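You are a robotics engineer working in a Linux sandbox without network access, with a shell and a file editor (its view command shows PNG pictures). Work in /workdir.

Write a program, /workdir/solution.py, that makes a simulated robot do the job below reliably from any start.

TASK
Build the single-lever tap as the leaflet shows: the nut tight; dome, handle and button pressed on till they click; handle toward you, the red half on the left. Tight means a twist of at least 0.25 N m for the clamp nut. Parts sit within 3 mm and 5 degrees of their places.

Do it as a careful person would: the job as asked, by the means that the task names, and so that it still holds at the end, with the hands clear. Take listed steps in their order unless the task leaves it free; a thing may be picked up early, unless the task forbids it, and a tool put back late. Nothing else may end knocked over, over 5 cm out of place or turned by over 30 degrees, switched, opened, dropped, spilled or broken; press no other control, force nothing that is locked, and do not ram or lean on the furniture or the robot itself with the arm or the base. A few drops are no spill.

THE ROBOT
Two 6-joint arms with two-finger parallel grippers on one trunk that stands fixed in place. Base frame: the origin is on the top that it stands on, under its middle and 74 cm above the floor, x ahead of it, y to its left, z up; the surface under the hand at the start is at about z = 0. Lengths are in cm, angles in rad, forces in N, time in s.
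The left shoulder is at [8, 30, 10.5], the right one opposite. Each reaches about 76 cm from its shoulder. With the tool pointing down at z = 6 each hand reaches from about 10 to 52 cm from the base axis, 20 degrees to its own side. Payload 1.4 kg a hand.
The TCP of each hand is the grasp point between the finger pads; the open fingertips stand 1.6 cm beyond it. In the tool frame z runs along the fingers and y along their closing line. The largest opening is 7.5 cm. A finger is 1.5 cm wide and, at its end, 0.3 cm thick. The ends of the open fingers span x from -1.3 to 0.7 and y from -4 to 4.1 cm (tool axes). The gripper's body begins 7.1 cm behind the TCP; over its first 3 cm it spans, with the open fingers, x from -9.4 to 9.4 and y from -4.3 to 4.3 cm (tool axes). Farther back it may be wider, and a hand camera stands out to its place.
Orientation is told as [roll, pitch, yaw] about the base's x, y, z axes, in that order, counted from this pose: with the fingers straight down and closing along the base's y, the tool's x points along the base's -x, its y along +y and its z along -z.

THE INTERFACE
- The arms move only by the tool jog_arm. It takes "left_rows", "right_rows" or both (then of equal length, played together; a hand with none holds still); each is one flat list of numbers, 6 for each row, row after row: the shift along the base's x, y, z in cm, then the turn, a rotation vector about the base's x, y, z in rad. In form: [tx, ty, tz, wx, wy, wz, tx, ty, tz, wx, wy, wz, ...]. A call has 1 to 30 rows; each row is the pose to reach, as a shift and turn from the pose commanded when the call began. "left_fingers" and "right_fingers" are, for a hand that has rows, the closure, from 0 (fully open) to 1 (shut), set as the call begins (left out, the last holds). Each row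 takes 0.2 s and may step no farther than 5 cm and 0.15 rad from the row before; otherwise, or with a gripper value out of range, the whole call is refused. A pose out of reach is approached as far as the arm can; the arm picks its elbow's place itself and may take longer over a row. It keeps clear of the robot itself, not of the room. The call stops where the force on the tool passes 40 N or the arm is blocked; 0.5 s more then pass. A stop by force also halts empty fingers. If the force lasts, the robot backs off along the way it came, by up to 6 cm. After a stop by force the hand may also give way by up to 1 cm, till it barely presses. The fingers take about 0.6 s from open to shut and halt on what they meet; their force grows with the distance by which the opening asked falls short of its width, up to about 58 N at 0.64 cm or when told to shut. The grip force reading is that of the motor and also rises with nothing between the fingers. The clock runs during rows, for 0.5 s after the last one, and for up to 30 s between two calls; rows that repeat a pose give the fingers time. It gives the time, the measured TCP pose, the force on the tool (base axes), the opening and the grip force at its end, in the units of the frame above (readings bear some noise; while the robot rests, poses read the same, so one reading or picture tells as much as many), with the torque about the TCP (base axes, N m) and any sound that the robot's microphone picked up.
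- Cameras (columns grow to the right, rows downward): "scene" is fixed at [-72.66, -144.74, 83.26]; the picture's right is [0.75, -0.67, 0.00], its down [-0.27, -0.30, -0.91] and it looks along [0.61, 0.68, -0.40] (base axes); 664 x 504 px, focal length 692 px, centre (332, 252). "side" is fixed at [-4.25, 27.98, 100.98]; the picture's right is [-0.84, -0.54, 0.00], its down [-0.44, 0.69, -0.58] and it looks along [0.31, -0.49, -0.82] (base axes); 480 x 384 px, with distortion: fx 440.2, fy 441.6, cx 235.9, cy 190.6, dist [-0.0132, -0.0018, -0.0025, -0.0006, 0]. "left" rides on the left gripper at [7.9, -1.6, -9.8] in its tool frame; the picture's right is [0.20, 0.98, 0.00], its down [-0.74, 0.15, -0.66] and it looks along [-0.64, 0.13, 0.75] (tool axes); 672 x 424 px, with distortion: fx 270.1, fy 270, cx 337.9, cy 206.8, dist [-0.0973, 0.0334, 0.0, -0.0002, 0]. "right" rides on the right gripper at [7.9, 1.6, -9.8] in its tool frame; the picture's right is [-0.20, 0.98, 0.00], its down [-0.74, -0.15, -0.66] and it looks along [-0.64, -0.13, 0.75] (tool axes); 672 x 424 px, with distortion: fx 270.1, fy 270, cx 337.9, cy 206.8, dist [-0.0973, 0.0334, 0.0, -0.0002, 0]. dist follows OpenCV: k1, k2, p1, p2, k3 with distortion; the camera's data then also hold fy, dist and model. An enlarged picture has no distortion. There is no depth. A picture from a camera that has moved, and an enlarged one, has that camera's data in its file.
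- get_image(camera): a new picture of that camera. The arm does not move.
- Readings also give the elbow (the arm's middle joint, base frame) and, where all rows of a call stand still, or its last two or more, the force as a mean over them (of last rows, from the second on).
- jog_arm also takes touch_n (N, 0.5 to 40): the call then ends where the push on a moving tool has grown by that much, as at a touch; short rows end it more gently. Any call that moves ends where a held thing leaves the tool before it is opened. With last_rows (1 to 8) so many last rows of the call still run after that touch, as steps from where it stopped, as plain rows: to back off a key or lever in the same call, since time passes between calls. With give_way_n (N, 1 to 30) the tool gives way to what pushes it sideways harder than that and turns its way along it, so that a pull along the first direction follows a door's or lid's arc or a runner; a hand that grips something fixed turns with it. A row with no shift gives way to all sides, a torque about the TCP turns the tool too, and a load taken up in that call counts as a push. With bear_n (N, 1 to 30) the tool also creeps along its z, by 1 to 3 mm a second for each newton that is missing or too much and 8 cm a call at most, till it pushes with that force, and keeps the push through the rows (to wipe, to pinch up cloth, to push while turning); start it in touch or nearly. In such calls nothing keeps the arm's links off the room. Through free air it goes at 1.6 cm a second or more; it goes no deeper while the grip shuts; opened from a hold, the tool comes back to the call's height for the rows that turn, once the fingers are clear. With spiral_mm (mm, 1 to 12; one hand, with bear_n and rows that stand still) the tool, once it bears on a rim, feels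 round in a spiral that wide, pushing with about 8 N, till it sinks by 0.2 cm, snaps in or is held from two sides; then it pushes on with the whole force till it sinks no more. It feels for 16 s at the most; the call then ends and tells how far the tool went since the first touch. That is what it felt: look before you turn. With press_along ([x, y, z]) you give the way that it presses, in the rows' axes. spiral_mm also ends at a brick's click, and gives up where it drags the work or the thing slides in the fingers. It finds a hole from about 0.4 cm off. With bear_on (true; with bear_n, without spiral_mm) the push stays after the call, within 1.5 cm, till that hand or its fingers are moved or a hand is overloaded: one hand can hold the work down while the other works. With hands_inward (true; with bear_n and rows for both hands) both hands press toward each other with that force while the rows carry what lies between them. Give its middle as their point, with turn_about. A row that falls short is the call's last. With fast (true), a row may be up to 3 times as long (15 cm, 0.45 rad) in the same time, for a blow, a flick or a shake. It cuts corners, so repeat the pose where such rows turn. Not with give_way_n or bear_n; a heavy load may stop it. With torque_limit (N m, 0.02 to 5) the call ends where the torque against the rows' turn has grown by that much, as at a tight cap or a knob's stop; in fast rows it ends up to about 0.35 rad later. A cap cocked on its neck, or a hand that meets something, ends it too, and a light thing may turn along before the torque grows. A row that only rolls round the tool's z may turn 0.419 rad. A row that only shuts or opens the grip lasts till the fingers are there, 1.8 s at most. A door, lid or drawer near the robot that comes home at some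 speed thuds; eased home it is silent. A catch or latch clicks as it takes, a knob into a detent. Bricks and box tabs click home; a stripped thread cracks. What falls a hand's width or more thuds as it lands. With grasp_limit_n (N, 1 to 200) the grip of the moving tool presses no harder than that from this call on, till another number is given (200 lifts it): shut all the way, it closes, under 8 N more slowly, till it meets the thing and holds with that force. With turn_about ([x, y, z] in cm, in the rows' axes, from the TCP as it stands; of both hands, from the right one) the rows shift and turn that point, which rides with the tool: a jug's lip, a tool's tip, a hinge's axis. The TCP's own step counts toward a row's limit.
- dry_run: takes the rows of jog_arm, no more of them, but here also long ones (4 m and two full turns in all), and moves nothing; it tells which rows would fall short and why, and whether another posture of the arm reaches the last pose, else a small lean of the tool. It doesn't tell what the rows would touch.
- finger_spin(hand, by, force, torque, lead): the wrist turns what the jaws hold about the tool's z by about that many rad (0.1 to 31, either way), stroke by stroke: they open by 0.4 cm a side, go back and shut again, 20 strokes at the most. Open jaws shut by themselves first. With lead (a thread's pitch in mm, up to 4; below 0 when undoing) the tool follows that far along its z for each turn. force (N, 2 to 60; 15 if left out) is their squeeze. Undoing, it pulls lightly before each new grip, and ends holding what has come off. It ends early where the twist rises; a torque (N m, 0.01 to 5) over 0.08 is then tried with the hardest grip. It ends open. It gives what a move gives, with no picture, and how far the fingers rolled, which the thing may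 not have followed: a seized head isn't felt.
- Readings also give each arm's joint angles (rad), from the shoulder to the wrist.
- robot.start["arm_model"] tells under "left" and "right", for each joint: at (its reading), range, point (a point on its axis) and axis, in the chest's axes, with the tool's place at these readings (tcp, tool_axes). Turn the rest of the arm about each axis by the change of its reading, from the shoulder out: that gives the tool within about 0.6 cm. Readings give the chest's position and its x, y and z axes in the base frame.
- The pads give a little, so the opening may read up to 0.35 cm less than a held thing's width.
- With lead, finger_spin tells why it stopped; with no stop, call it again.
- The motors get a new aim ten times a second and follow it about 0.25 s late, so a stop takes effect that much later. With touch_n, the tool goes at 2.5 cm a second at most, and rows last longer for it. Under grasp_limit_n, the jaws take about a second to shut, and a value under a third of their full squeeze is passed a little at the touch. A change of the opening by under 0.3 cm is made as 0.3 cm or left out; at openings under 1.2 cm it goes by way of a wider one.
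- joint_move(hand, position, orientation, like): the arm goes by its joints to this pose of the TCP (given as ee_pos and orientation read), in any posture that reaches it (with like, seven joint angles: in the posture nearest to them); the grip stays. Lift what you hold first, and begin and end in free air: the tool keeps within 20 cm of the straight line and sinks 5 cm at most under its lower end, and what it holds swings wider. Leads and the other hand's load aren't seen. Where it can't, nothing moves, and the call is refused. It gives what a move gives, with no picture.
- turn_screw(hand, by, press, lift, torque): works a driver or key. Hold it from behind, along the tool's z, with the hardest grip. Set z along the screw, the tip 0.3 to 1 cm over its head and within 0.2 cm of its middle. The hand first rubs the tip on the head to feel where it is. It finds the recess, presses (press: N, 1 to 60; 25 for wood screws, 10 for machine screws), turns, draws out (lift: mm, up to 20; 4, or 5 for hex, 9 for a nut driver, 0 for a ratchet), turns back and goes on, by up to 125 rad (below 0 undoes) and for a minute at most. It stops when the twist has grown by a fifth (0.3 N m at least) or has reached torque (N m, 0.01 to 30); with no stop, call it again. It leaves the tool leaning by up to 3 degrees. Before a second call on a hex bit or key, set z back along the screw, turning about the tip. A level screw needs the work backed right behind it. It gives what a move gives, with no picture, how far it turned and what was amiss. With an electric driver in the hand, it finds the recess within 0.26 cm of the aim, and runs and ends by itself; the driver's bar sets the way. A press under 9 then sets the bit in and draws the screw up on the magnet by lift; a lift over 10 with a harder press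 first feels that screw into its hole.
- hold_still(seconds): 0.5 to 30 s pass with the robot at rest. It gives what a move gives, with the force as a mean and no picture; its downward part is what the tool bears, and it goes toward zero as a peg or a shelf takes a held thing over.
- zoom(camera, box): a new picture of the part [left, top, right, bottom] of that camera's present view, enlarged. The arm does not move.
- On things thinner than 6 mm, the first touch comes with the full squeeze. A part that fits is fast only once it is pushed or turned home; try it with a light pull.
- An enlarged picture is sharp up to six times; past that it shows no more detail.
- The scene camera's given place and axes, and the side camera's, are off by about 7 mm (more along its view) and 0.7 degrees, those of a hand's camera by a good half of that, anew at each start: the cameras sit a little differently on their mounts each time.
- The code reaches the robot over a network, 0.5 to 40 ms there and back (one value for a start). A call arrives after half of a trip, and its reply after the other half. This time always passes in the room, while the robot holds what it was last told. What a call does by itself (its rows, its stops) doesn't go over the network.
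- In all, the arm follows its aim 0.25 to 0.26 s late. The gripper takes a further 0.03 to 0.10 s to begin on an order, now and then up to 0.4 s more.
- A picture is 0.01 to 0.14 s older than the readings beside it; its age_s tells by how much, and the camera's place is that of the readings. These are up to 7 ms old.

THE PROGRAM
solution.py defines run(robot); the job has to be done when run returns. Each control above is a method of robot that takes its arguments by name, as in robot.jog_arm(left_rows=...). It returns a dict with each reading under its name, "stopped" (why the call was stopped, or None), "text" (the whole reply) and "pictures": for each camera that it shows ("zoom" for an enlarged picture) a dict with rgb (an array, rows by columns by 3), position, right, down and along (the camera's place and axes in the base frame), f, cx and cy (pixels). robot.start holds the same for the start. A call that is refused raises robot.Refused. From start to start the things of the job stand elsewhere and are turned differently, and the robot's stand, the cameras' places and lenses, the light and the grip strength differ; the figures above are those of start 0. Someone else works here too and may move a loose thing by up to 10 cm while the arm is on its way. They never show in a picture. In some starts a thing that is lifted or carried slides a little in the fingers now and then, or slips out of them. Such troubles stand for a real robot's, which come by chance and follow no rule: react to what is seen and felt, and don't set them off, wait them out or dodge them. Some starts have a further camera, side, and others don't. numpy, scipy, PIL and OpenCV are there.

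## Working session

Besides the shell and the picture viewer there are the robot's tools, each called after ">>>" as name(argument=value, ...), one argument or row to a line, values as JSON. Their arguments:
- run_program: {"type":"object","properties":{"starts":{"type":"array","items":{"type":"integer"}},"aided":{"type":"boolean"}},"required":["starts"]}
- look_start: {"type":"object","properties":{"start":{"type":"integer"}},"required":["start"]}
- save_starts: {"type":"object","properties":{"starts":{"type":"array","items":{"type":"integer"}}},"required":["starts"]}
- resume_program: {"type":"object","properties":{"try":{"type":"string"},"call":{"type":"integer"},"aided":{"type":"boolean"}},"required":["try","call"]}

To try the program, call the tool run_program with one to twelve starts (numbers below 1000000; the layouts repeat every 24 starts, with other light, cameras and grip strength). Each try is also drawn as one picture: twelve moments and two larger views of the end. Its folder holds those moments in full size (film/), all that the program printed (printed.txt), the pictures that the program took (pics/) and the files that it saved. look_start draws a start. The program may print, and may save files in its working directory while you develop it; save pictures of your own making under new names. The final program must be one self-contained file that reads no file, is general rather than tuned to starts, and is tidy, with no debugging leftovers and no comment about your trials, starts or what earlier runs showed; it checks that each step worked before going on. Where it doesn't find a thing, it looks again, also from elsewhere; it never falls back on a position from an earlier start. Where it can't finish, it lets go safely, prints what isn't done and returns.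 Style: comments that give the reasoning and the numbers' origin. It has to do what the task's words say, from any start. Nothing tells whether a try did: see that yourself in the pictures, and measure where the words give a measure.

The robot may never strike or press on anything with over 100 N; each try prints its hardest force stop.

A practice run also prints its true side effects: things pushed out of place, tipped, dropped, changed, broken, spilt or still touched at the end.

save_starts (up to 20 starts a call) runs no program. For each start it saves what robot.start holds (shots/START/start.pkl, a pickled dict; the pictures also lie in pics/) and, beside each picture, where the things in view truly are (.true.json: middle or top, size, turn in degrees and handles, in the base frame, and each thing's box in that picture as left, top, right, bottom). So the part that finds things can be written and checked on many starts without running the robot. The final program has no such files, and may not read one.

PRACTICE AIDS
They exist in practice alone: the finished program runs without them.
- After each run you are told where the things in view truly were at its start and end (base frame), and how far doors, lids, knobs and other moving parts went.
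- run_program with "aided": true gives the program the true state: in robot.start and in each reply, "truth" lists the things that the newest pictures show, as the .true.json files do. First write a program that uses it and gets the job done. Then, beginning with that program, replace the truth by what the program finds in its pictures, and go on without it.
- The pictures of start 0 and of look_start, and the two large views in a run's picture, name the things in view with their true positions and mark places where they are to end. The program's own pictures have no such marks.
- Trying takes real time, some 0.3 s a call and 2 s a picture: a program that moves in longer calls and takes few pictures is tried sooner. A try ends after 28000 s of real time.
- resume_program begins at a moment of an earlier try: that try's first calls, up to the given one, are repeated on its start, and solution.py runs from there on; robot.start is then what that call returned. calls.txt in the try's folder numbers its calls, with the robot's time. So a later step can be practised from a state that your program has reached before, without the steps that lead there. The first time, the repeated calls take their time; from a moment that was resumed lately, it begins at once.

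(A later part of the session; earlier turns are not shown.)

```bash
cd /workdir && cat src/f_arm.py && cat exp/dev.py && cat exp/full.py
```

```text
# -------------------------------------------------------------------- the arms
class Setback(Exception):
    """A step went wrong in a way that a fresh look and another try may mend."""


# The motors act as springs (N m a radian): their readings against the force, on pressing the table.
STIFFNESS = np.array([80.0, 80.0, 80.0, 10.0, 10.0, 10.0])
# A tremor of about twice each joint's friction (rad) lets the joints come to rest on their aim.
TREMOR = np.array([0.011, 0.012, 0.012, 0.02, 0.014, 0.016])
FULL_OPENING = 7.5
# Only the spout is heavy enough to bend the arm much: its weight (N) and centre, by the joints' wind-up.
SPOUT_WEIGHT, SPOUT_CENTRE = 4.5, (6.0, 0, 4.1)


class Calibration:
    """A Kalman filter for how far each hand truly lies from its readings, and for the tap's place.

    For each arm: 6 joint offsets, 4 sags under its own weight, a lasting error of the camera's
    mount (6) and an error that holds only near the present posture (6).
    """
    SIZE = 22
    LOCAL = np.array([0.07] * 3 + [0.004] * 3)

    def __init__(self):
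        self.x = np.r_[np.tile(np.r_[np.zeros(6), 1e-3, 1.5e-3, 8e-3, 7e-3, np.zeros(12)], 2), 0, 0, 0]
        deviation = np.r_[0.012, [0.02] * 5, 1e-3, 1.5e-3, 7e-3, 5e-3, [0.07] * 3, [0.006] * 3, self.LOCAL]
        self.P = np.diag(np.r_[deviation, deviation, 1, 1, 1] ** 2)

    def tap_pose(self, x=None):
        px, py, yaw = (self.x if x is None else x)[-3:]
        return flat_pose(px, py, 0, yaw)

    def set_tap(self, arm, T):
        """Enters the tap where an arm sees it, so that its place shares that arm's errors."""
        share = -self.sensitivity(arm, T, False)[[0, 1, 5], :-3]
        self.x[-3:] = T[0, 3], T[1, 3], yaw_of(T)
        self.P[-3:, :-3] = share @ self.P[:-3, :-3]
        self.P[:-3, -3:] = self.P[-3:, :-3].T
        self.P[-3:, -3:] = self.P[-3:, :-3] @ share.T + np.diag([0.3, 0.3, 0.02]) ** 2

    def fade(self, arm, moved):
        """The local error is forgotten as the joints move on; any move may take up some play."""
        keep, part = 0.85 * math.exp(-moved / 0.4), slice(arm.offset + 16, arm.offset + 22)
        self.x[part] *= keep
        self.P[part] *= keep
        self.P[:, part] *= keep
        self.P[part, part] += np.diag(self.LOCAL ** 2) * (1 - keep ** 2)

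    def sensitivity(self, arm, T, on_tap):
        """How the pose that a thing at T seems to have changes with each number of the filter."""
        q, J = arm.read_angles(), np.zeros((6, len(self.x)))
        now, in_tap = arm.true_pose(q), inv(self.tap_pose()) @ T
        for k in [*range(arm.offset, arm.offset + self.SIZE), *((-3, -2, -1) if on_tap else ())]:
            x = self.x.copy()
            x[k] += 1e-6
            J[:, k] = gap(now @ inv(arm.true_pose(q, x)) @ (self.tap_pose(x) @ in_tap if on_tap else T), T) / 1e-6
        return J

    def update(self, J, S, seen, covariance):
        """Takes in a fit that began with covariance S, moved by `seen` and ended with `covariance`."""
        gain = self.P @ J.T @ np.linalg.inv(S)
        self.x += gain @ seen
        self.P -= gain @ (S - covariance) @ gain.T
        self.P = (self.P + self.P.T) / 2


class Arm:
    """One arm. Its methods take and give true poses; the calibration turns them into commands."""

    def __init__(self, cell, name):
        self.cell, self.name, start = cell, name, cell.robot.start
        self.side = 1 if name == "left" else -1
        self.offset = Calibration.SIZE * (name == "right")
        self.kin = Kinematics(start["arm_model"][name], np.array(start["chest position"]))
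        self.lens = start["pictures"][name]
        self.held, self.in_hand, self.held_width, self.load = None, np.eye(4), 0.0, 0.0
        self.take_up_load()
        # The camera's place in tool axes as described; fit_mount corrects it.
        s = self.side
        axes = np.array([[0.203 * s, 0.979, 0], [-0.738, 0.153 * s, -0.657], [-0.643, 0.133 * s, 0.754]])
        self.mount = pose(Rotation.from_matrix(axes.T).as_matrix(), (7.9, -1.63 * s, -9.77))

    # ---- readings
    def reading(self, key):
        return self.cell.readings[f"{self.name}_{key}"]

    def read_pose(self):
        return pose(Rotation.from_euler("xyz", self.reading("orientation")).as_matrix() @ TOOL_DOWN,
                    self.reading("ee_pos"))

    def read_angles(self):
        return self.kin.inverse(self.read_pose())[0]

    @property
    def opening(self):
        return self.reading("opening")

    def load_torques(self, q):
        """What the load asks of each joint at the angles (..., 6)."""
        T = self.kin.forward(q[..., None, :] + 1e-5 * np.eye(7, 6))
        energy = self.load / 100 * T[..., 2, :] @ self.in_hand @ (*SPOUT_CENTRE, 1)
        return (energy[..., 6:] - energy[..., :6]) / 1e-5

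    def command(self, q):
        """The pose to be sent for joint angles (..., 6): it winds the joints up to bear the load."""
        limits = self.kin.limits + (0.005, -0.005)
        return self.kin.forward(np.clip(q - self.load_torques(q) / STIFFNESS, *limits.T))

    def errors(self, q, x=None):
        """The joints' offsets at this posture, and the error left in tool axes."""
        x = (self.cell.calibration.x if x is None else x)[self.offset:self.offset + Calibration.SIZE]
        torques = self.kin.weight_torques(q) + (self.load and self.load_torques(q))
        return x[:6] + np.r_[0, x[6:10], 0] * torques, nudged(np.eye(4), x[10:16] + x[16:22])

    def true_pose(self, q=None, x=None):
        q = self.read_angles() if q is None else q
        offsets, rest = self.errors(q, x)
        return self.kin.forward(q + offsets) @ rest

    def angles(self, T, force=0.0):
        """The joint command that brings the tool truly to T, and presses straight down there."""
        offsets, rest = self.errors(self.kin.inverse(T)[0])
        q = self.kin.inverse(T @ inv(rest))[0] - offsets
        if force:
            # The push acts along the axis of the held part, or else through the tool point.
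            lever = np.zeros(3) if self.held is None else T[:3, :3] @ self.in_hand[:3, 3] / 100
            J = self.kin.jacobian(q)
            q = q + (J[:3].T @ (-force * UP) / 100 + J[3:].T @ np.cross(lever, -force * UP)) / STIFFNESS
        return q

    # ---- moves
    def run(self, commands, opening=None):
        """Plays joint commands as rows; tells whether it got through them, for a row that is out of
        reach ends a call. Any stop, by force or for a lost part, is a setback."""
        poses, before = [self.sent], self.read_angles()
        for T in self.command(np.array(commands)):
            last, d = poses[-1], gap(T, poses[-1])
            count = math.ceil(max(norm(d[:3]) / 4.8, norm(d[3:]) / 0.14, 1e-9))
            poses += [nudged(last, d * k / count) for k in range(1, count + 1)]
        poses, through = poses[1:], True
        fingers = {} if opening is None else {f"{self.name}_fingers": float(np.clip(1 - opening / FULL_OPENING, 0, 1))}
        while poses and through:
            now, poses = poses[:30], poses[30:]
            rows = np.concatenate([gap(T, self.sent) for T in now]).tolist()
            reply = self.cell.call("jog_arm", **{f"{self.name}_rows": rows}, **fingers)
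            through = not reply["stopped"] and "out of reach" not in reply["text"]
            self.aim, self.sent = commands[-1], now[-1]
        if not through:
            self.take_up_load()
        self.cell.calibration.fade(self, norm(self.read_angles() - before))
        if reply["stopped"]:
            raise Setback(reply["stopped"])
        return through

    def tremble(self, commands, strength, fading):
        """Plays joint commands with a tremor that fades over the last rows. Its offsets swap their
        sign each row, and are so combined that the tool point hardly moves."""
        signs = np.array(list(itertools.product((1, -1), repeat=6))) * TREMOR
        quiet = signs[np.linalg.norm(signs @ self.kin.jacobian(commands[-1])[:3].T, axis=1).argmin()]
        left = np.arange(len(commands))[::-1]
        self.run(commands + np.outer(strength * np.minimum(left / fading, 1) * (-1) ** left, quiet))

    def line_commands(self, T, speed):
        start = self.true_pose(self.aim)
        d = gap(T, start)
        # 0.2 s a row; a turn counts as the way of a point 15 cm off.
        count = math.ceil(max(norm(d[:3]), 15 * norm(d[3:])) / (0.2 * speed) + 0.5)
        return [self.angles(nudged(start, d * t)) for t in eased(count)]

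    def line(self, T, speed=5.0):
        self.tremble(self.line_commands(T, speed), 0.7, 2)

    def steady(self, T, speed=4.0):
        """Goes straight to T and comes to rest there in spite of friction; gives how far it is off."""
        commands = self.line_commands(T, speed)
        self.tremble(commands + commands[-1:] * 9, 1.0, 9)
        return gap(self.true_pose(), T)

    def take_up_load(self):
        """In free air, what a tremor leaves of the way is sag: from now on the commands make up for it."""
        self.aim = self.read_angles()
        self.sent = self.command(self.aim)

    def settle(self, T, tolerance):
        for attempt in range(3):
            off = self.steady(T)
            if norm(off[:3]) < tolerance and norm(off[3:]) < tolerance / 10:
                return
            if attempt and norm(off[:3]) > 1.0:
                raise Setback("the hand doesn't get to its place")
            self.take_up_load()

    def set_opening(self, opening):
        self.run([self.aim] * 4, opening)

    def set_load(self, load):
        """Takes a weight onto the arm, or leaves it to what the part stands on."""
        if load != self.load:
            self.load = load
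            self.run([self.aim] * 2)

    # ---- pictures
    def look(self, at=None, radius=None):
        """A picture of the hand's camera: all of it, or enlarged round a ball at `at`."""
        T = self.true_pose()
        if at is None:
            picture = self.cell.call("get_image", camera=self.name)["pictures"][self.name]
        else:
            box = zoom_box(self.lens, apply(inv(T @ self.mount), at), radius)
            picture = self.cell.call("zoom", camera=self.name, box=box)["pictures"]["zoom"]
        view = View(picture, T @ self.mount)
        other = self.cell.other(self)
        rods = MAST + arm_rods(other.kin, other.read_angles())
        robot = Shape(*(rod(a, b, r + 1) for a, b, r in rods),
                      *(moved(piece, other.true_pose()) for piece in hand_pieces(other.opening, 1)))
        view.blockers = [(Shape(*hand_pieces(self.opening, 0.12)), inv(self.mount)), (robot, inv(view.T))]
        return view

    def fit_mount(self, picture):
        """Finds where the camera sits on this start from the fingers that it sees; gives the score."""
        view = View(picture, self.mount)
        fingers = Shape(*(finger(self.opening, side, count=6) for side in (1, -1)))
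        fingers.creased[:] = False
        best = Fit(np.eye(4))
        for depth in (0, -0.4, 0.4, -0.8, 0.8):
            T = best_slide(view, fingers, pose(p=depth * self.mount[:3, 2]), 20).T
            fit = refine([view], fingers, T, spread(0.35, 0.004), (6, 4, 3, 2, 2), prior=np.eye(4))
            best = max(best, fit, key=lambda f: f.score)
        if best.score > 0.6:
            self.mount = inv(best.T) @ self.mount
        return best.score


def eased(count):
    """Shares of a way for `count` rows, with a gentle start and end."""
    pace = np.minimum(np.minimum(np.arange(1, count + 1), np.arange(count, 0, -1)) / 2.5, 1)
    return np.cumsum(pace) / pace.sum()


def zoom_box(lens, C, radius):
    """The part of a camera's picture that holds a ball at C (camera axes); six times is its limit."""
    height, width = lens["rgb"].shape[:2]
    x = C[:2] / max(C[2], 1.0)
    k1, k2 = (0, 0) if lens.get("dist") is None else lens["dist"][:2]
    r2 = min(x @ x, 1.5)
    uv = np.array([lens["cx"], lens["cy"]]) + lens["f"] * x * (1 + k1 * r2 + k2 * r2 * r2)
    half = np.clip(lens["f"] * radius / max(C[2], 1.0), height / 12, height / 2 - 1) * np.array([width / height, 1])
    uv = np.clip(uv, half, (width, height) - half)
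    return np.r_[uv - half, uv + half].tolist()
import pickle, os, time, sys, json, glob
np.set_printoptions(precision=2,suppress=True,linewidth=200)
START=int(os.getcwd().split('start')[-1].split('_')[0]) if 'start' in os.getcwd() else 0
_out=open('out.txt','w'); _S={'n':0,'k':0,'cell':None}
def say(*a):
    c=_S['cell']; print('[%d %.0fs]'%(_S['n'],c.readings['clock'] if c else 0),*a,file=_out,flush=True)
def g6(d): return np.r_[d[:3],np.degrees(d[3:])].round(2)
_call=Cell.call
def call(self,name,**k):
    _S['cell']=self; r=_call(self,name,**k); _S['n']+=1
    if 'truth' in r: _S['truth']=r['truth']
    extra=[l for l in r['text'].splitlines() if not l.startswith(('left_','right_','chest','clock','left joints','right joints'))]
    if extra and name not in('zoom','get_image'): say('  TEXT',name,' | '.join(extra)[:300])
    return r
Cell.call=call
def overlay(view,bodies,tag):
    im=view.rgb.copy()
    for sh,T in bodies:
        e=view.edge_points(sh,T,4)
        for (u,v) in e['uv']:
            im[int(v+.5),int(u+.5)]=(255,0,255)
    _S['k']+=1; cv2.imwrite('o%03d_%03d_%s.jpg'%(_S['k'],_S['n'],tag),im[...,::-1],[cv2.IMWRITE_JPEG_QUALITY,92])
def logged(name,show):
    f=globals()[name]
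    def g(*a,**k):
        r=f(*a,**k); show(r,*a,**k); return r
    globals()[name]=g
def keep(view,sh,f,name,text=''):
    say('   fit',name,'score %.2f n %d surprise %.0f'%(f.score,f.count,f.surprise),g6(gap(f.T,f.prior)),text,'o%d'%(_S['k']+1))
    overlay(view,[(sh,f.T)],name.replace(' ',''))
def miss(kind,T):
    c=lambda T: apply(T,(7.6,0,4.5)) if kind=='spout' else apply(T,(7,0,0)) if kind=='peg board' else T[:3,3]
    L=[true_pose_of(t) for t in saved_truth(START) if KINDS[t['name']]==kind]
    if not L: return 0,0
    B=min(L,key=lambda B:norm(c(B)-c(T)))
    if kind=='spout' and abs(B[2,2])<.5: return norm((c(B)-c(T))[:2]),math.degrees(tilt_of(T)-tilt_of(B))
    return norm((c(B)-c(T))[:2]),math.degrees(wrap(math.atan2(T[1,0],T[0,0])-math.atan2(B[1,0],B[0,0])))
_search=search; _S['quiet']=0
def search(view,shape,poses,covariance,others=(),keep_=2,**k):
    f=_search(view,shape,poses,covariance,others,k.get('keep',keep_))
    if not _S['quiet']: keep(view,shape,f,next((k[0] for k,s in _shapes.items() if s is shape),'tap'))
    return f
def quiet(name):
    f=globals()[name]
    def g(*a,**k):
        _S['quiet']+=1
        try: return f(*a,**k)
        finally: _S['quiet']-=1
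    globals()[name]=g
quiet('examine'); quiet('check_known')
logged('rated',lambda f,sight,kind,fit,*a: hasattr(f,'view') and keep(f.view,shape_of(kind),f,kind,'col %.2f share %.2f EX q %.2f range %.0f off %.1f yaw %.0f'%(f.colour,f.share,f.quality,norm(f.T[:3,3]-f.view.eye),*miss(kind,f.T))))
logged('offers',lambda r,cell,arm,sight,kind,rests: r and say('   offers',kind,['%.2f/%.2f off %.0f'%(f.quality,f.colour,miss(kind,f.T)[0]) for f in r]))
def _known(r,cell,arm,sight): _S['sight']=sight
logged('check_known',_known)
def _scan(r,cell,arm,*a,**k):
    v=_S['sight'].view; b=v.blockers; v.blockers=b[:2]
    overlay(v,[(sh,v.T@A) for sh,A in b[2:]],'scan')
    say('SCAN',arm.name,arm.read_angles(),'missing',[t.kind for t in cell.things if not t.sure],'o%d'%_S['k'])
logged('scan',_scan)
KINDS={'base ring':'base ring','glide ring':'glide ring','tap spout':'spout','tap cartridge':'cartridge','clamp nut':'nut','dome cover':'dome','tap handle':'handle','red and blue button':'button','single-lever tap leaflet':'leaflet','peg board':'peg board','ribbed board':'ribbed board'}
def true_pose_of(t):
    k=KINDS[t['name']]; c=np.array(t['centre']); yaw=math.radians(t['yaw'])
    if k=='leaflet': return flat_pose(c[0],c[1],0,yaw)@flat_pose(0,-9.65,0,-math.pi/2)
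    if k=='peg board': return flat_pose(c[0],c[1],0,yaw)@flat_pose(7,0,0,math.pi)
    if k=='ribbed board': return flat_pose(c[0],c[1],0,yaw)
    R=rot([0,0,yaw-math.pi/2])
    if k=='spout':
        R=R@rot([0,math.radians(t['tilt']),0]); return pose(R,c-R@[7.6,0,4.5])
    if k=='handle': c=c-R@[3.1,0,0]
    return pose(R,(c[0],c[1],t['foot_top_z'][0]))
def saved_truth(s):
    T={}
    for f in glob.glob(f'/workdir/shots/{s%24}/pics/*.true.json'):
        for t in json.load(open(f))['things']: T[(t['name'],tuple(t['centre']))]=t
    return list(T.values())
def show_truth(name=''):
    for t in _S.get('truth',[]):
        if name in t['name']: say('   TRUE',t['name'],t['centre'],'yaw',t['yaw'],'tilt',t['tilt'],t['foot_top_z'])
import io
class _P(pickle.Pickler):
    def persistent_id(self,o):
        if isinstance(o,type) and globals().get(o.__name__) is o: return ('cls',o.__name__)
        if o is _S.get('robot'): return ('robot',)
class _U(pickle.Unpickler):
    def persistent_load(self,p): return globals()[p[1]] if p[0]=='cls' else _S['robot']
def checkpoint(tag,state):
    with open('ck_%s.pkl'%tag,'wb') as f: _P(f).dump((state,_S['n'],_S['cell'].readings['clock']))
    say('CHECKPOINT',tag,'call',_S['n'])
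def resumed(robot):
    """the state of the checkpoint named in /workdir/resume.txt, if this is a resumed try"""
    _S['robot']=robot
    if robot.start.get('clock',1)==0: return None
    state,_S['n'],clock=_U(open('/workdir/'+open('/workdir/resume.txt').read().strip(),'rb')).load()
    return state
def wrap_method(cls,name,after):
    f=getattr(cls,name)
    def g(self,*a,**k):
        r=f(self,*a,**k); after(r,self,*a,**k); return r
    setattr(cls,name,g)
def announced(name,text):
    f=globals()[name]
    def g(*a,**k):
        say(name.upper(),text(*a,**k)); return f(*a,**k)
    globals()[name]=g
TRUE_NAME={v:k for k,v in KINDS.items()}
def truth(kind): show_truth(TRUE_NAME[kind])
def plan_text(p):
    return '%s %s cost %.1f %s lean %.2f open %.1f at %s target %s'%(p.thing.kind,p.arm.name,p.cost,'final' if p.final else 'VIA',tilt_of(-p.grasp),p.opening,p.thing.T[:2,3],np.r_[p.target[:3,3],yaw_of(p.target)])
logged('best_plan',lambda r,*a: say('plan',plan_text(r)))
announced('grip',lambda cell,plan: plan_text(plan))
logged('grip',lambda r,cell,plan: say('gripped',r,plan.arm.opening,plan.arm.reading('grasp_force'),plan.arm.read_angles(),g6(gap(inv(plan.arm.in_hand),plan.grasp)) if r else ''))
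logged('locate',lambda r,cell,arm,thing,whole: (say('located',thing.kind,'off %.2f'%r,cell.pose_of(thing)[:3,3]),truth(thing.kind)))
logged('inspect',lambda r,cell,arm,thing,*a: (say('inspected',thing.kind,r,g6(gap(cell.stack[thing],np.eye(4)))),truth(thing.kind)))
logged('examine',lambda f,cell,arm,kind,*a: sys._getframe(2).f_code.co_name=='locate' and keep(f.view,shape_of(kind),f,kind,'LOCATE'))
logged('look_in_hand',lambda r,cell,arm: truth(arm.held.kind))
announced('put_down',lambda cell,arm,wish=None: arm.held.kind)
announced('let_go',lambda cell,arm,on_tap=None: '%s %s'%(arm.held.kind,(arm.true_pose()@arm.in_hand)[:3,3]))
announced('swivel',lambda cell,step,yaw: '%s %.2f'%(step.kind,yaw))
announced('survey',lambda cell,wanted,tries: [t.kind for t in wanted][:2])
logged('go_to_view',lambda r,cell,arm,thing,*a: say('view',thing.kind,arm.name,arm.true_pose()[:3,3],'lean %.2f'%tilt_of(-arm.true_pose())))
wrap_method(Arm,'steady',lambda r,self,*a: say('  steady',g6(r)))
def fstate(self):
    return 'z %.2f %s F %s M %s op %.2f'%(self.height,g6(gap(self.place,self.goal(self.height)))[[0,1,3,4,5]],self.arm.reading('ft_force'),self.arm.reading('wrist_torque'),self.arm.opening)
wrap_method(Fitting,'see',lambda r,self,*a,**k: say('  see',fstate(self)))
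wrap_method(Fitting,'play',lambda r,self,h,f=0,t=0,**k: say('  play to %.2f F %.0f turn %.2f:'%(np.ravel(h)[-1],np.ravel(f)[-1],np.ravel(t)[-1]),fstate(self)))
for _n in ('approach','slide_on','press','tighten','swivel'):
    def _w(n):
        f=getattr(Fitting,n)
        def g(self,*a):
            say(n.upper(),self.step.kind,*a); f(self,*a); say('done',n,self.step.secured); truth(self.step.kind)
        setattr(Fitting,n,g)
    _w(_n)
_init=Setback.__init__
def _sb(self,*a): _init(self,*a); say('SETBACK',*a)
Setback.__init__=_sb
_persist=persist; _S['p']=0; _S['skip']=0
def persist(cell,step,action):
    _S['p']+=1
    if _S['p']<_S['skip']: return True
    checkpoint('p%d'%_S['p'],dict(cell=cell,p=_S['p']))
    say('=====',action.__name__,step.kind); r=_persist(cell,step,action); say('RESULT',action.__name__,step.kind,r,'setbacks',step.setbacks,'cpu %.0f'%time.process_time()); return r
_run=run
def run(robot):
    global Cell,wake_up,survey
    st=resumed(robot)
    if st:
        cell=_S['cell']=st['cell']; cell.readings=robot.start; _S['skip']=st['p']; real=survey
        def first(*a):
            global survey
            survey=real
        wake_up=lambda cell: None; survey=first
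        undone=build(cell); withdraw(cell); print(undone)
    else: _run(robot)
    say('END')
def snap(arm,tag,radius=16):
    cell=arm.cell; ims=[]
    for cam in ('scene','side'):
        p=cell.robot.start['pictures'].get(cam) if cam in cell.robot.start['pictures'] else None
        if p is None: continue
        C=np.array([p['right'],p['down'],p['along']])@(arm.true_pose()[:3,3]+4*UP-p['position'])
        ims.append(cell.call('zoom',camera=cam,box=zoom_box(p,C,radius))['pictures']['zoom']['rgb'])
    ims.append(cell.call('get_image',camera=arm.name)['pictures'][arm.name]['rgb'])
    _S['k']+=1; cv2.imwrite('o%03d_%03d_snap%s.jpg'%(_S['k'],_S['n'],tag),np.hstack([cv2.resize(i,(i.shape[1]*424//i.shape[0],424)) for i in ims])[...,::-1])
    say('SNAP',tag,'o%d'%_S['k'],arm.read_angles(),'F',arm.reading('ft_force'),'M',arm.reading('wrist_torque'))
wrap_method(Arm,'steady',lambda r,self,T,*a: r[2]>.45 and self.held is None and self.true_pose()[2,3]<4 and snap(self,'blocked'))
```

```bash
cd /workdir && sed -n 172,296p runs/026_start8/out.txt | cut -c1-220
```

```text
[100 135s] ===== advance spout
[100 135s] plan spout left cost 10.9 VIA lean 0.86 open 3.9 at [75.21 26.23] target [59.62 46.4   0.94 -2.62]
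[100 135s] plan spout left cost 10.9 VIA lean 0.86 open 3.9 at [75.21 26.23] target [59.62 46.4   0.94 -2.62]
[101 142s] view spout left [58.64 36.12 11.15] lean 0.65
[102 142s]    offers spout ['0.63/0.73 off 3', '0.49/0.77 off 8']
[103 142s]    fit spout score 0.88 n 174 surprise 2 [-1.17  0.79 -0.04  1.59  3.44  0.02] col 0.78 share 0.78 EX q 0.93 range 34 off 1.4 yaw -1 o64
[104 142s]    fit spout score 0.39 n 109 surprise 2 [-1.14 -1.42 -0.26  1.89  1.74  2.42] col 0.41 share 0.85 EX q 0.12 range 24 off 7.8 yaw -60 o65
[104 142s] SCAN left [-0.19  0.72  0.96  1.    1.16 -0.68] missing [] o66
[105 142s]    fit spout score 0.85 n 165 surprise 1 [-0.06  0.03 -0.19  0.86 -0.94  0.01] LOCATE o67
[105 142s] located spout off 0.13 [74.65 25.86  2.62]
[105 142s]    TRUE tap spout [65.6, 30.3, 2.6] yaw -61.0 tilt 90 [-0.3, 5.5]
[105 142s] plan spout left cost 13.7 VIA lean 1.32 open 3.0 at [74.65 25.86] target [15.6   0.26  2.75  0.62]
[105 142s] GRIP spout left cost 13.7 VIA lean 1.32 open 3.0 at [74.65 25.86] target [15.6   0.26  2.75  0.62]
[107 149s]   steady [ 0.   -0.04  0.19  0.08 -0.17 -0.18]
[108 149s]    fit spout score 0.82 n 157 surprise 0 [ 0.08 -0.21 -0.1  -0.08  0.11 -0.27] LOCATE o68
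[108 149s] located spout off 0.19 [74.74 25.7   2.7 ]
[108 149s]    TRUE tap spout [65.6, 30.3, 2.6] yaw -61.0 tilt 90 [-0.3, 5.5]
[109 153s]   steady [ 0.04  0.06 -0.13  0.03  0.15  0.16]
[110 155s]   steady [-0.13 -0.09 -0.26 -0.09  0.23  0.06]
[111 158s]   steady [ 0.09  0.07  0.32  0.05 -0.31 -0.15]
[112 161s]   steady [-0.03  0.07  0.05  0.12  0.12  0.22]
[113 163s] gripped True 2.02 58.8 [-0.13  0.92  0.9   0.88  1.2  -0.6 ] [ 0.05 -0.05  0.02  0.04 -0.22 -0.17]
[115 168s]   steady [ 0.62 -0.2   1.45 -0.55 -2.8  -0.53]
[116 168s]    fit spout score 0.92 n 131 surprise 1 [ 0.14  0.06 -0.28  0.04  0.72  0.51]  o69
[116 168s]    TRUE tap spout [66.7, 29.8, 11.2] yaw -21.0 tilt 93 [7.7, 14.7]
[116 168s] PUT_DOWN spout
[119 176s]    fit spout score 0.92 n 125 surprise 0 [-0.   -0.05 -0.06  0.16 -0.14  0.08]  o70
[119 176s]    TRUE tap spout [18.4, 8.1, 5.6] yaw -169.0 tilt 88 [2.1, 9.2]
[120 179s]   steady [-0.96 -0.21 -1.21  1.8   0.73  0.65]
[121 182s]   steady [-0.12  0.04  0.03 -0.07  0.04  0.13]
[122 185s]   steady [ 0.01  0.08  0.05 -0.09 -0.02  0.05]
[123 188s]   steady [-0.09  0.    0.01 -0.06  0.08  0.2 ]
[124 191s]   steady [-0.17 -0.12  0.29 -0.57  0.34  0.35]
[125 193s]   steady [-0.13 -0.18  0.75 -1.08  0.69  0.54]
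[125 193s] LET_GO spout [15.6   0.01  3.14]
[128 198s] plan spout left cost 5.3 VIA lean 0.94 open 3.9 at [15.69 -0.03] target [56.4  47.62  0.94 -2.09]
[128 198s] plan spout left cost 5.3 VIA lean 0.94 open 3.9 at [15.69 -0.03] target [56.4  47.62  0.94 -2.09]
[129 203s] view spout left [20.17 12.83 14.03] lean 0.13
[130 203s] SCAN left [ 0.96 -0.15  1.9   1.33  1.53 -0.66] missing [] o71
[131 203s]    fit spout score 0.60 n 210 surprise 0 [-0.17 -0.06 -0.01  0.01 -0.03 -0.02] LOCATE o72
[131 203s] located spout off 1.05 [15.81 -0.21  2.75]
[131 203s]    TRUE tap spout [19.3, 8.1, 2.0] yaw -149.0 tilt 90 [-1.7, 5.6]
[131 203s] plan spout left cost 5.4 VIA lean 0.94 open 3.9 at [15.81 -0.21] target [56.4  47.62  0.94 -2.09]
[131 203s] GRIP spout left cost 5.4 VIA lean 0.94 open 3.9 at [15.81 -0.21] target [56.4  47.62  0.94 -2.09]
[133 210s]   steady [ 0.41  0.34 -0.42  1.38 -0.87  0.67]
[134 210s]    fit spout score 0.69 n 199 surprise 0 [ 0.37  0.21 -0.03 -0.01  0.    1.9 ] LOCATE o73
[134 210s] located spout off 0.34 [16.16 -0.02  2.75]
[134 210s]    TRUE tap spout [19.3, 8.1, 2.0] yaw -149.0 tilt 90 [-1.7, 5.6]
[135 213s]   steady [-0.08  0.06 -0.05 -0.03  0.05  0.11]
[136 217s]   steady [-0.09  0.01  0.   -0.11 -0.03  0.2 ]
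[137 218s] gripped True 2.04 57.5 [ 1.21 -0.41  2.68  0.26  1.61 -0.93] [-0.02 -0.04  0.02 -0.29 -0.2  -0.15]
[139 223s]   steady [ 0.21 -0.55  0.72 -1.96 -1.1   0.08]
[140 223s]    fit spout score 0.96 n 143 surprise 7 [-0.09  0.05  0.32 -2.01 -0.52 -0.89]  o74
[140 223s]    TRUE tap spout [19.6, 7.0, 9.6] yaw -120.0 tilt 93 [5.6, 13.5]
[140 223s] PUT_DOWN spout
[143 234s]    fit spout score 0.94 n 140 surprise 0 [ 0.03 -0.05 -0.07 -0.62  0.3  -0.68]  o75
[143 234s]    TRUE tap spout [50.8, 40.7, 8.4] yaw -32.0 tilt 22 [0.3, 16.6]
[144 237s]   steady [ 0.16  0.61  0.39 -0.66 -4.24 -1.43]
[145 240s]   steady [-0.    0.03 -0.16 -0.4   0.06  0.08]
[146 243s]   steady [ 0.09 -0.05  0.01 -0.23  0.01 -0.03]
[147 246s]   steady [ 0.11 -0.05  0.01 -0.12 -0.02 -0.03]
[148 248s]   steady [ 0.14 -0.03  0.11 -0.3  -0.27 -0.04]
[149 251s]   steady [ 0.38  0.1   0.58 -0.2  -1.    0.01]
[149 251s] LET_GO spout [56.81 47.71  0.88]
[153 256s] plan spout left cost 1.1 final lean 0.36 open 7.3 at [56.83 47.69] target [0.   0.   3.35 0.  ]
[153 256s] plan spout left cost 1.1 final lean 0.36 open 7.3 at [56.83 47.69] target [0.   0.   3.35 0.  ]
[154 261s] view spout left [44.71 37.69 12.17] lean 0.39
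[155 261s] SCAN left [-0.18  0.28  1.53  0.98  1.62  0.06] missing [] o76
[156 261s]    fit spout score 0.70 n 272 surprise 0 [-0.12 -0.27 -0.02 -0.02  0.04  1.68] LOCATE o77
[156 261s] located spout off 0.28 [56.72 47.43  0.94]
[156 261s]    TRUE tap spout [51.4, 39.8, 2.6] yaw -30.0 tilt 20 [-5.1, 10.3]
[156 261s] plan spout left cost 1.1 final lean 0.36 open 7.3 at [56.72 47.43] target [0.   0.   3.35 0.  ]
[156 261s] GRIP spout left cost 1.1 final lean 0.36 open 7.3 at [56.72 47.43] target [0.   0.   3.35 0.  ]
[158 266s]   steady [-0.32 -0.06 -1.19  0.45  0.41  2.45]
[159 266s]    fit spout score 0.81 n 240 surprise 0 [-0.    0.06  0.03  0.01 -0.16 -1.48] LOCATE o78
[159 266s] located spout off 0.51 [56.69 47.49  0.94]
[159 266s]    TRUE tap spout [51.4, 39.8, 2.6] yaw -30.0 tilt 20 [-5.1, 10.3]
[160 269s]   steady [-0.03 -0.1  -0.08  0.05  0.18 -0.29]
[161 269s]    fit spout score 0.85 n 263 surprise 0 [ 0.03 -0.07  0.01  0.11 -0.17 -0.01] LOCATE o79
[161 269s] located spout off 0.07 [56.69 47.42  0.94]
[161 269s]    TRUE tap spout [51.4, 39.8, 2.6] yaw -30.0 tilt 20 [-5.1, 10.3]
[162 272s]   steady [-0.01  0.13  0.14  0.01 -0.05  0.32]
[163 275s]   steady [ 0.09 -0.06 -0.12  0.06 -0.2  -0.15]
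[164 278s]   steady [-0.01  0.02  0.03 -0.09  0.05  0.03]
[165 281s]   steady [-0.06  0.03  0.01  0.12  0.07  0.07]
[166 282s] gripped True 5.43 58.1 [-0.2   0.67  1.35  0.6   2.06  0.53] [ 0.02 -0.01  0.02 -0.05  0.05  0.04]
[168 288s]   steady [ 0.12  0.14  0.83  0.39 -1.18  0.29]
[169 288s]    fit spout score 0.81 n 197 surprise 1 [ 0.01 -0.    0.02  0.27  0.06 -1.41]  o80
[169 288s]    TRUE tap spout [51.8, 40.0, 10.0] yaw -30.0 tilt 21 [2.0, 17.9]
[169 288s] APPROACH spout
[171 293s]    fit spout score 0.82 n 273 surprise 0 [-0.01 -0.    0.   -0.11  0.1  -1.08]  o81
[171 293s]    fit tap score 0.39 n 690 surprise 5 [-0.19 -0.19 -0.01 -0.27  0.3  -0.15]  o82
[171 293s]   see z 13.65 [-0.17  0.21  1.56  0.08 -1.2 ] F [4.0, -0.4, -0.1] M [-0.08, -0.12, 0.0] op 5.43
[172 296s]   steady [-0.3   0.05 -0.51  1.36  0.07 -0.42]
[173 296s]    fit spout score 0.80 n 365 surprise 0 [-0.02  0.01  0.03 -0.17 -0.09 -0.27]  o83
[173 296s]    fit tap score 0.59 n 478 surprise 2 [-0.11 -0.05 -0.03 -0.28  0.27 -0.01]  o84
[173 296s]   see z 11.34 [-0.27  0.15  1.47 -0.29 -0.68] F [3.2, -1.0, -1.3] M [-0.11, -0.08, 0.01] op 5.43
[173 296s] done approach True
[173 296s]    TRUE tap spout [30.9, 24.9, 15.9] yaw -136.0 tilt 2 [11.2, 20.7]
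[173 296s] SLIDE_ON spout 10.3
[174 299s]   steady [ 0.06 -0.11 -0.04 -0.03 -0.06 -0.12]
[175 299s]    fit spout score 0.80 n 340 surprise 0 [-0.   -0.    0.   -0.03 -0.02 -0.11]  o85
[175 299s]    fit tap score 0.57 n 547 surprise 2 [-0.05 -0.05 -0.04 -0.06  0.08 -0.03]  o86
[175 299s]   see z 10.70 [ 0.1  -0.08  0.   -0.16 -0.2 ] F [-0.1, 0.0, -2.1] M [-0.07, -0.1, -0.01] op 5.43
[176 302s]   steady [-0.    0.03 -0.03 -0.05 -0.01 -0.02]
[177 302s]    fit spout score 0.81 n 351 surprise 0 [ 0.    0.    0.   -0.02 -0.01  0.07]  o87
[177 302s]    fit tap score 0.59 n 548 surprise 1 [-0.   -0.05  0.02 -0.1  -0.02 -0.02]  o88
[177 302s]   see z 10.66 [0.   0.05 0.03 0.   0.07] F [1.2, -0.8, -2.1] M [-0.11, -0.06, 0.01] op 5.43
[178 306s]   play to 10.20 F 4 turn 0.00: z 9.47 [-0.12  0.01  0.32  1.09 -0.25] F [-1.1, -0.3, -3.4] M [-0.13, -0.17, 0.0] op 5.43
[179 308s]   play to 7.97 F 0 turn 0.00: z 8.00 [-0.01 -0.05 -0.22  0.13  0.07] F [0.4, -0.4, -2.7] M [-0.12, -0.09, 0.0] op 5.43
[180 310s]   play to 6.50 F 0 turn 0.00: z 6.61 [-0.02  0.02 -0.08  0.09  0.06] F [-1.1, 1.2, -2.7] M [-0.1, -0.12, 0.01] op 5.43
[181 311s]   play to 5.11 F 0 turn 0.00: z 5.19 [-0.01 -0.05  0.    0.05 -0.02] F [1.0, 0.9, -0.9] M [-0.14, -0.09, -0.01] op 5.43
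[182 313s]   play to 3.69 F 0 turn 0.00: z 3.85 [ 0.   -0.05  0.04 -0.02  0.13] F [-0.2, 0.3, -1.9] M [-0.08, -0.08, 0.01] op 5.43
[183 315s]   play to 3.30 F 0 turn 0.00: z 3.35 [ 0.01 -0.03 -0.21  0.13  0.09] F [-2.0, -0.1, -1.8] M [-0.08, -0.14, 0.02] op 5.43
[183 315s] done slide_on True
[183 315s]    TRUE tap spout [31.1, 24.8, 7.8] yaw -135.0 tilt 0 [3.3, 12.4]
[184 318s]   play to 3.30 F 0 turn 0.00: z 3.36 [-0.01 -0.06 -0.04  0.07  0.09] F [0.5, 0.3, -2.1] M [-0.12, -0.08, 0.0] op 5.43
[184 318s] LET_GO spout [37.4  19.46  3.36]
[188 324s] view spout left [30.03 27.34 14.52] lean 0.40
[189 324s]    fit tap score 0.86 n 405 surprise 1 [-0.05 -0.07  0.   -0.1   0.11 -0.05]  o89
[189 324s]    fit spout score 0.74 n 157 surprise 0 [ 0.   -0.    0.05 -0.07 -0.56 -0.4 ]  o90
[189 324s] inspected spout True [-0.07  0.    3.4  -0.33  2.22 -0.41]
[189 324s]    TRUE tap spout [31.1, 24.9, 7.7] yaw -135.0 tilt 2 [2.9, 12.5]
[189 324s] RESULT advance spout True setbacks 0 cpu 35
[189 324s] CHECKPOINT p4 call 189
```

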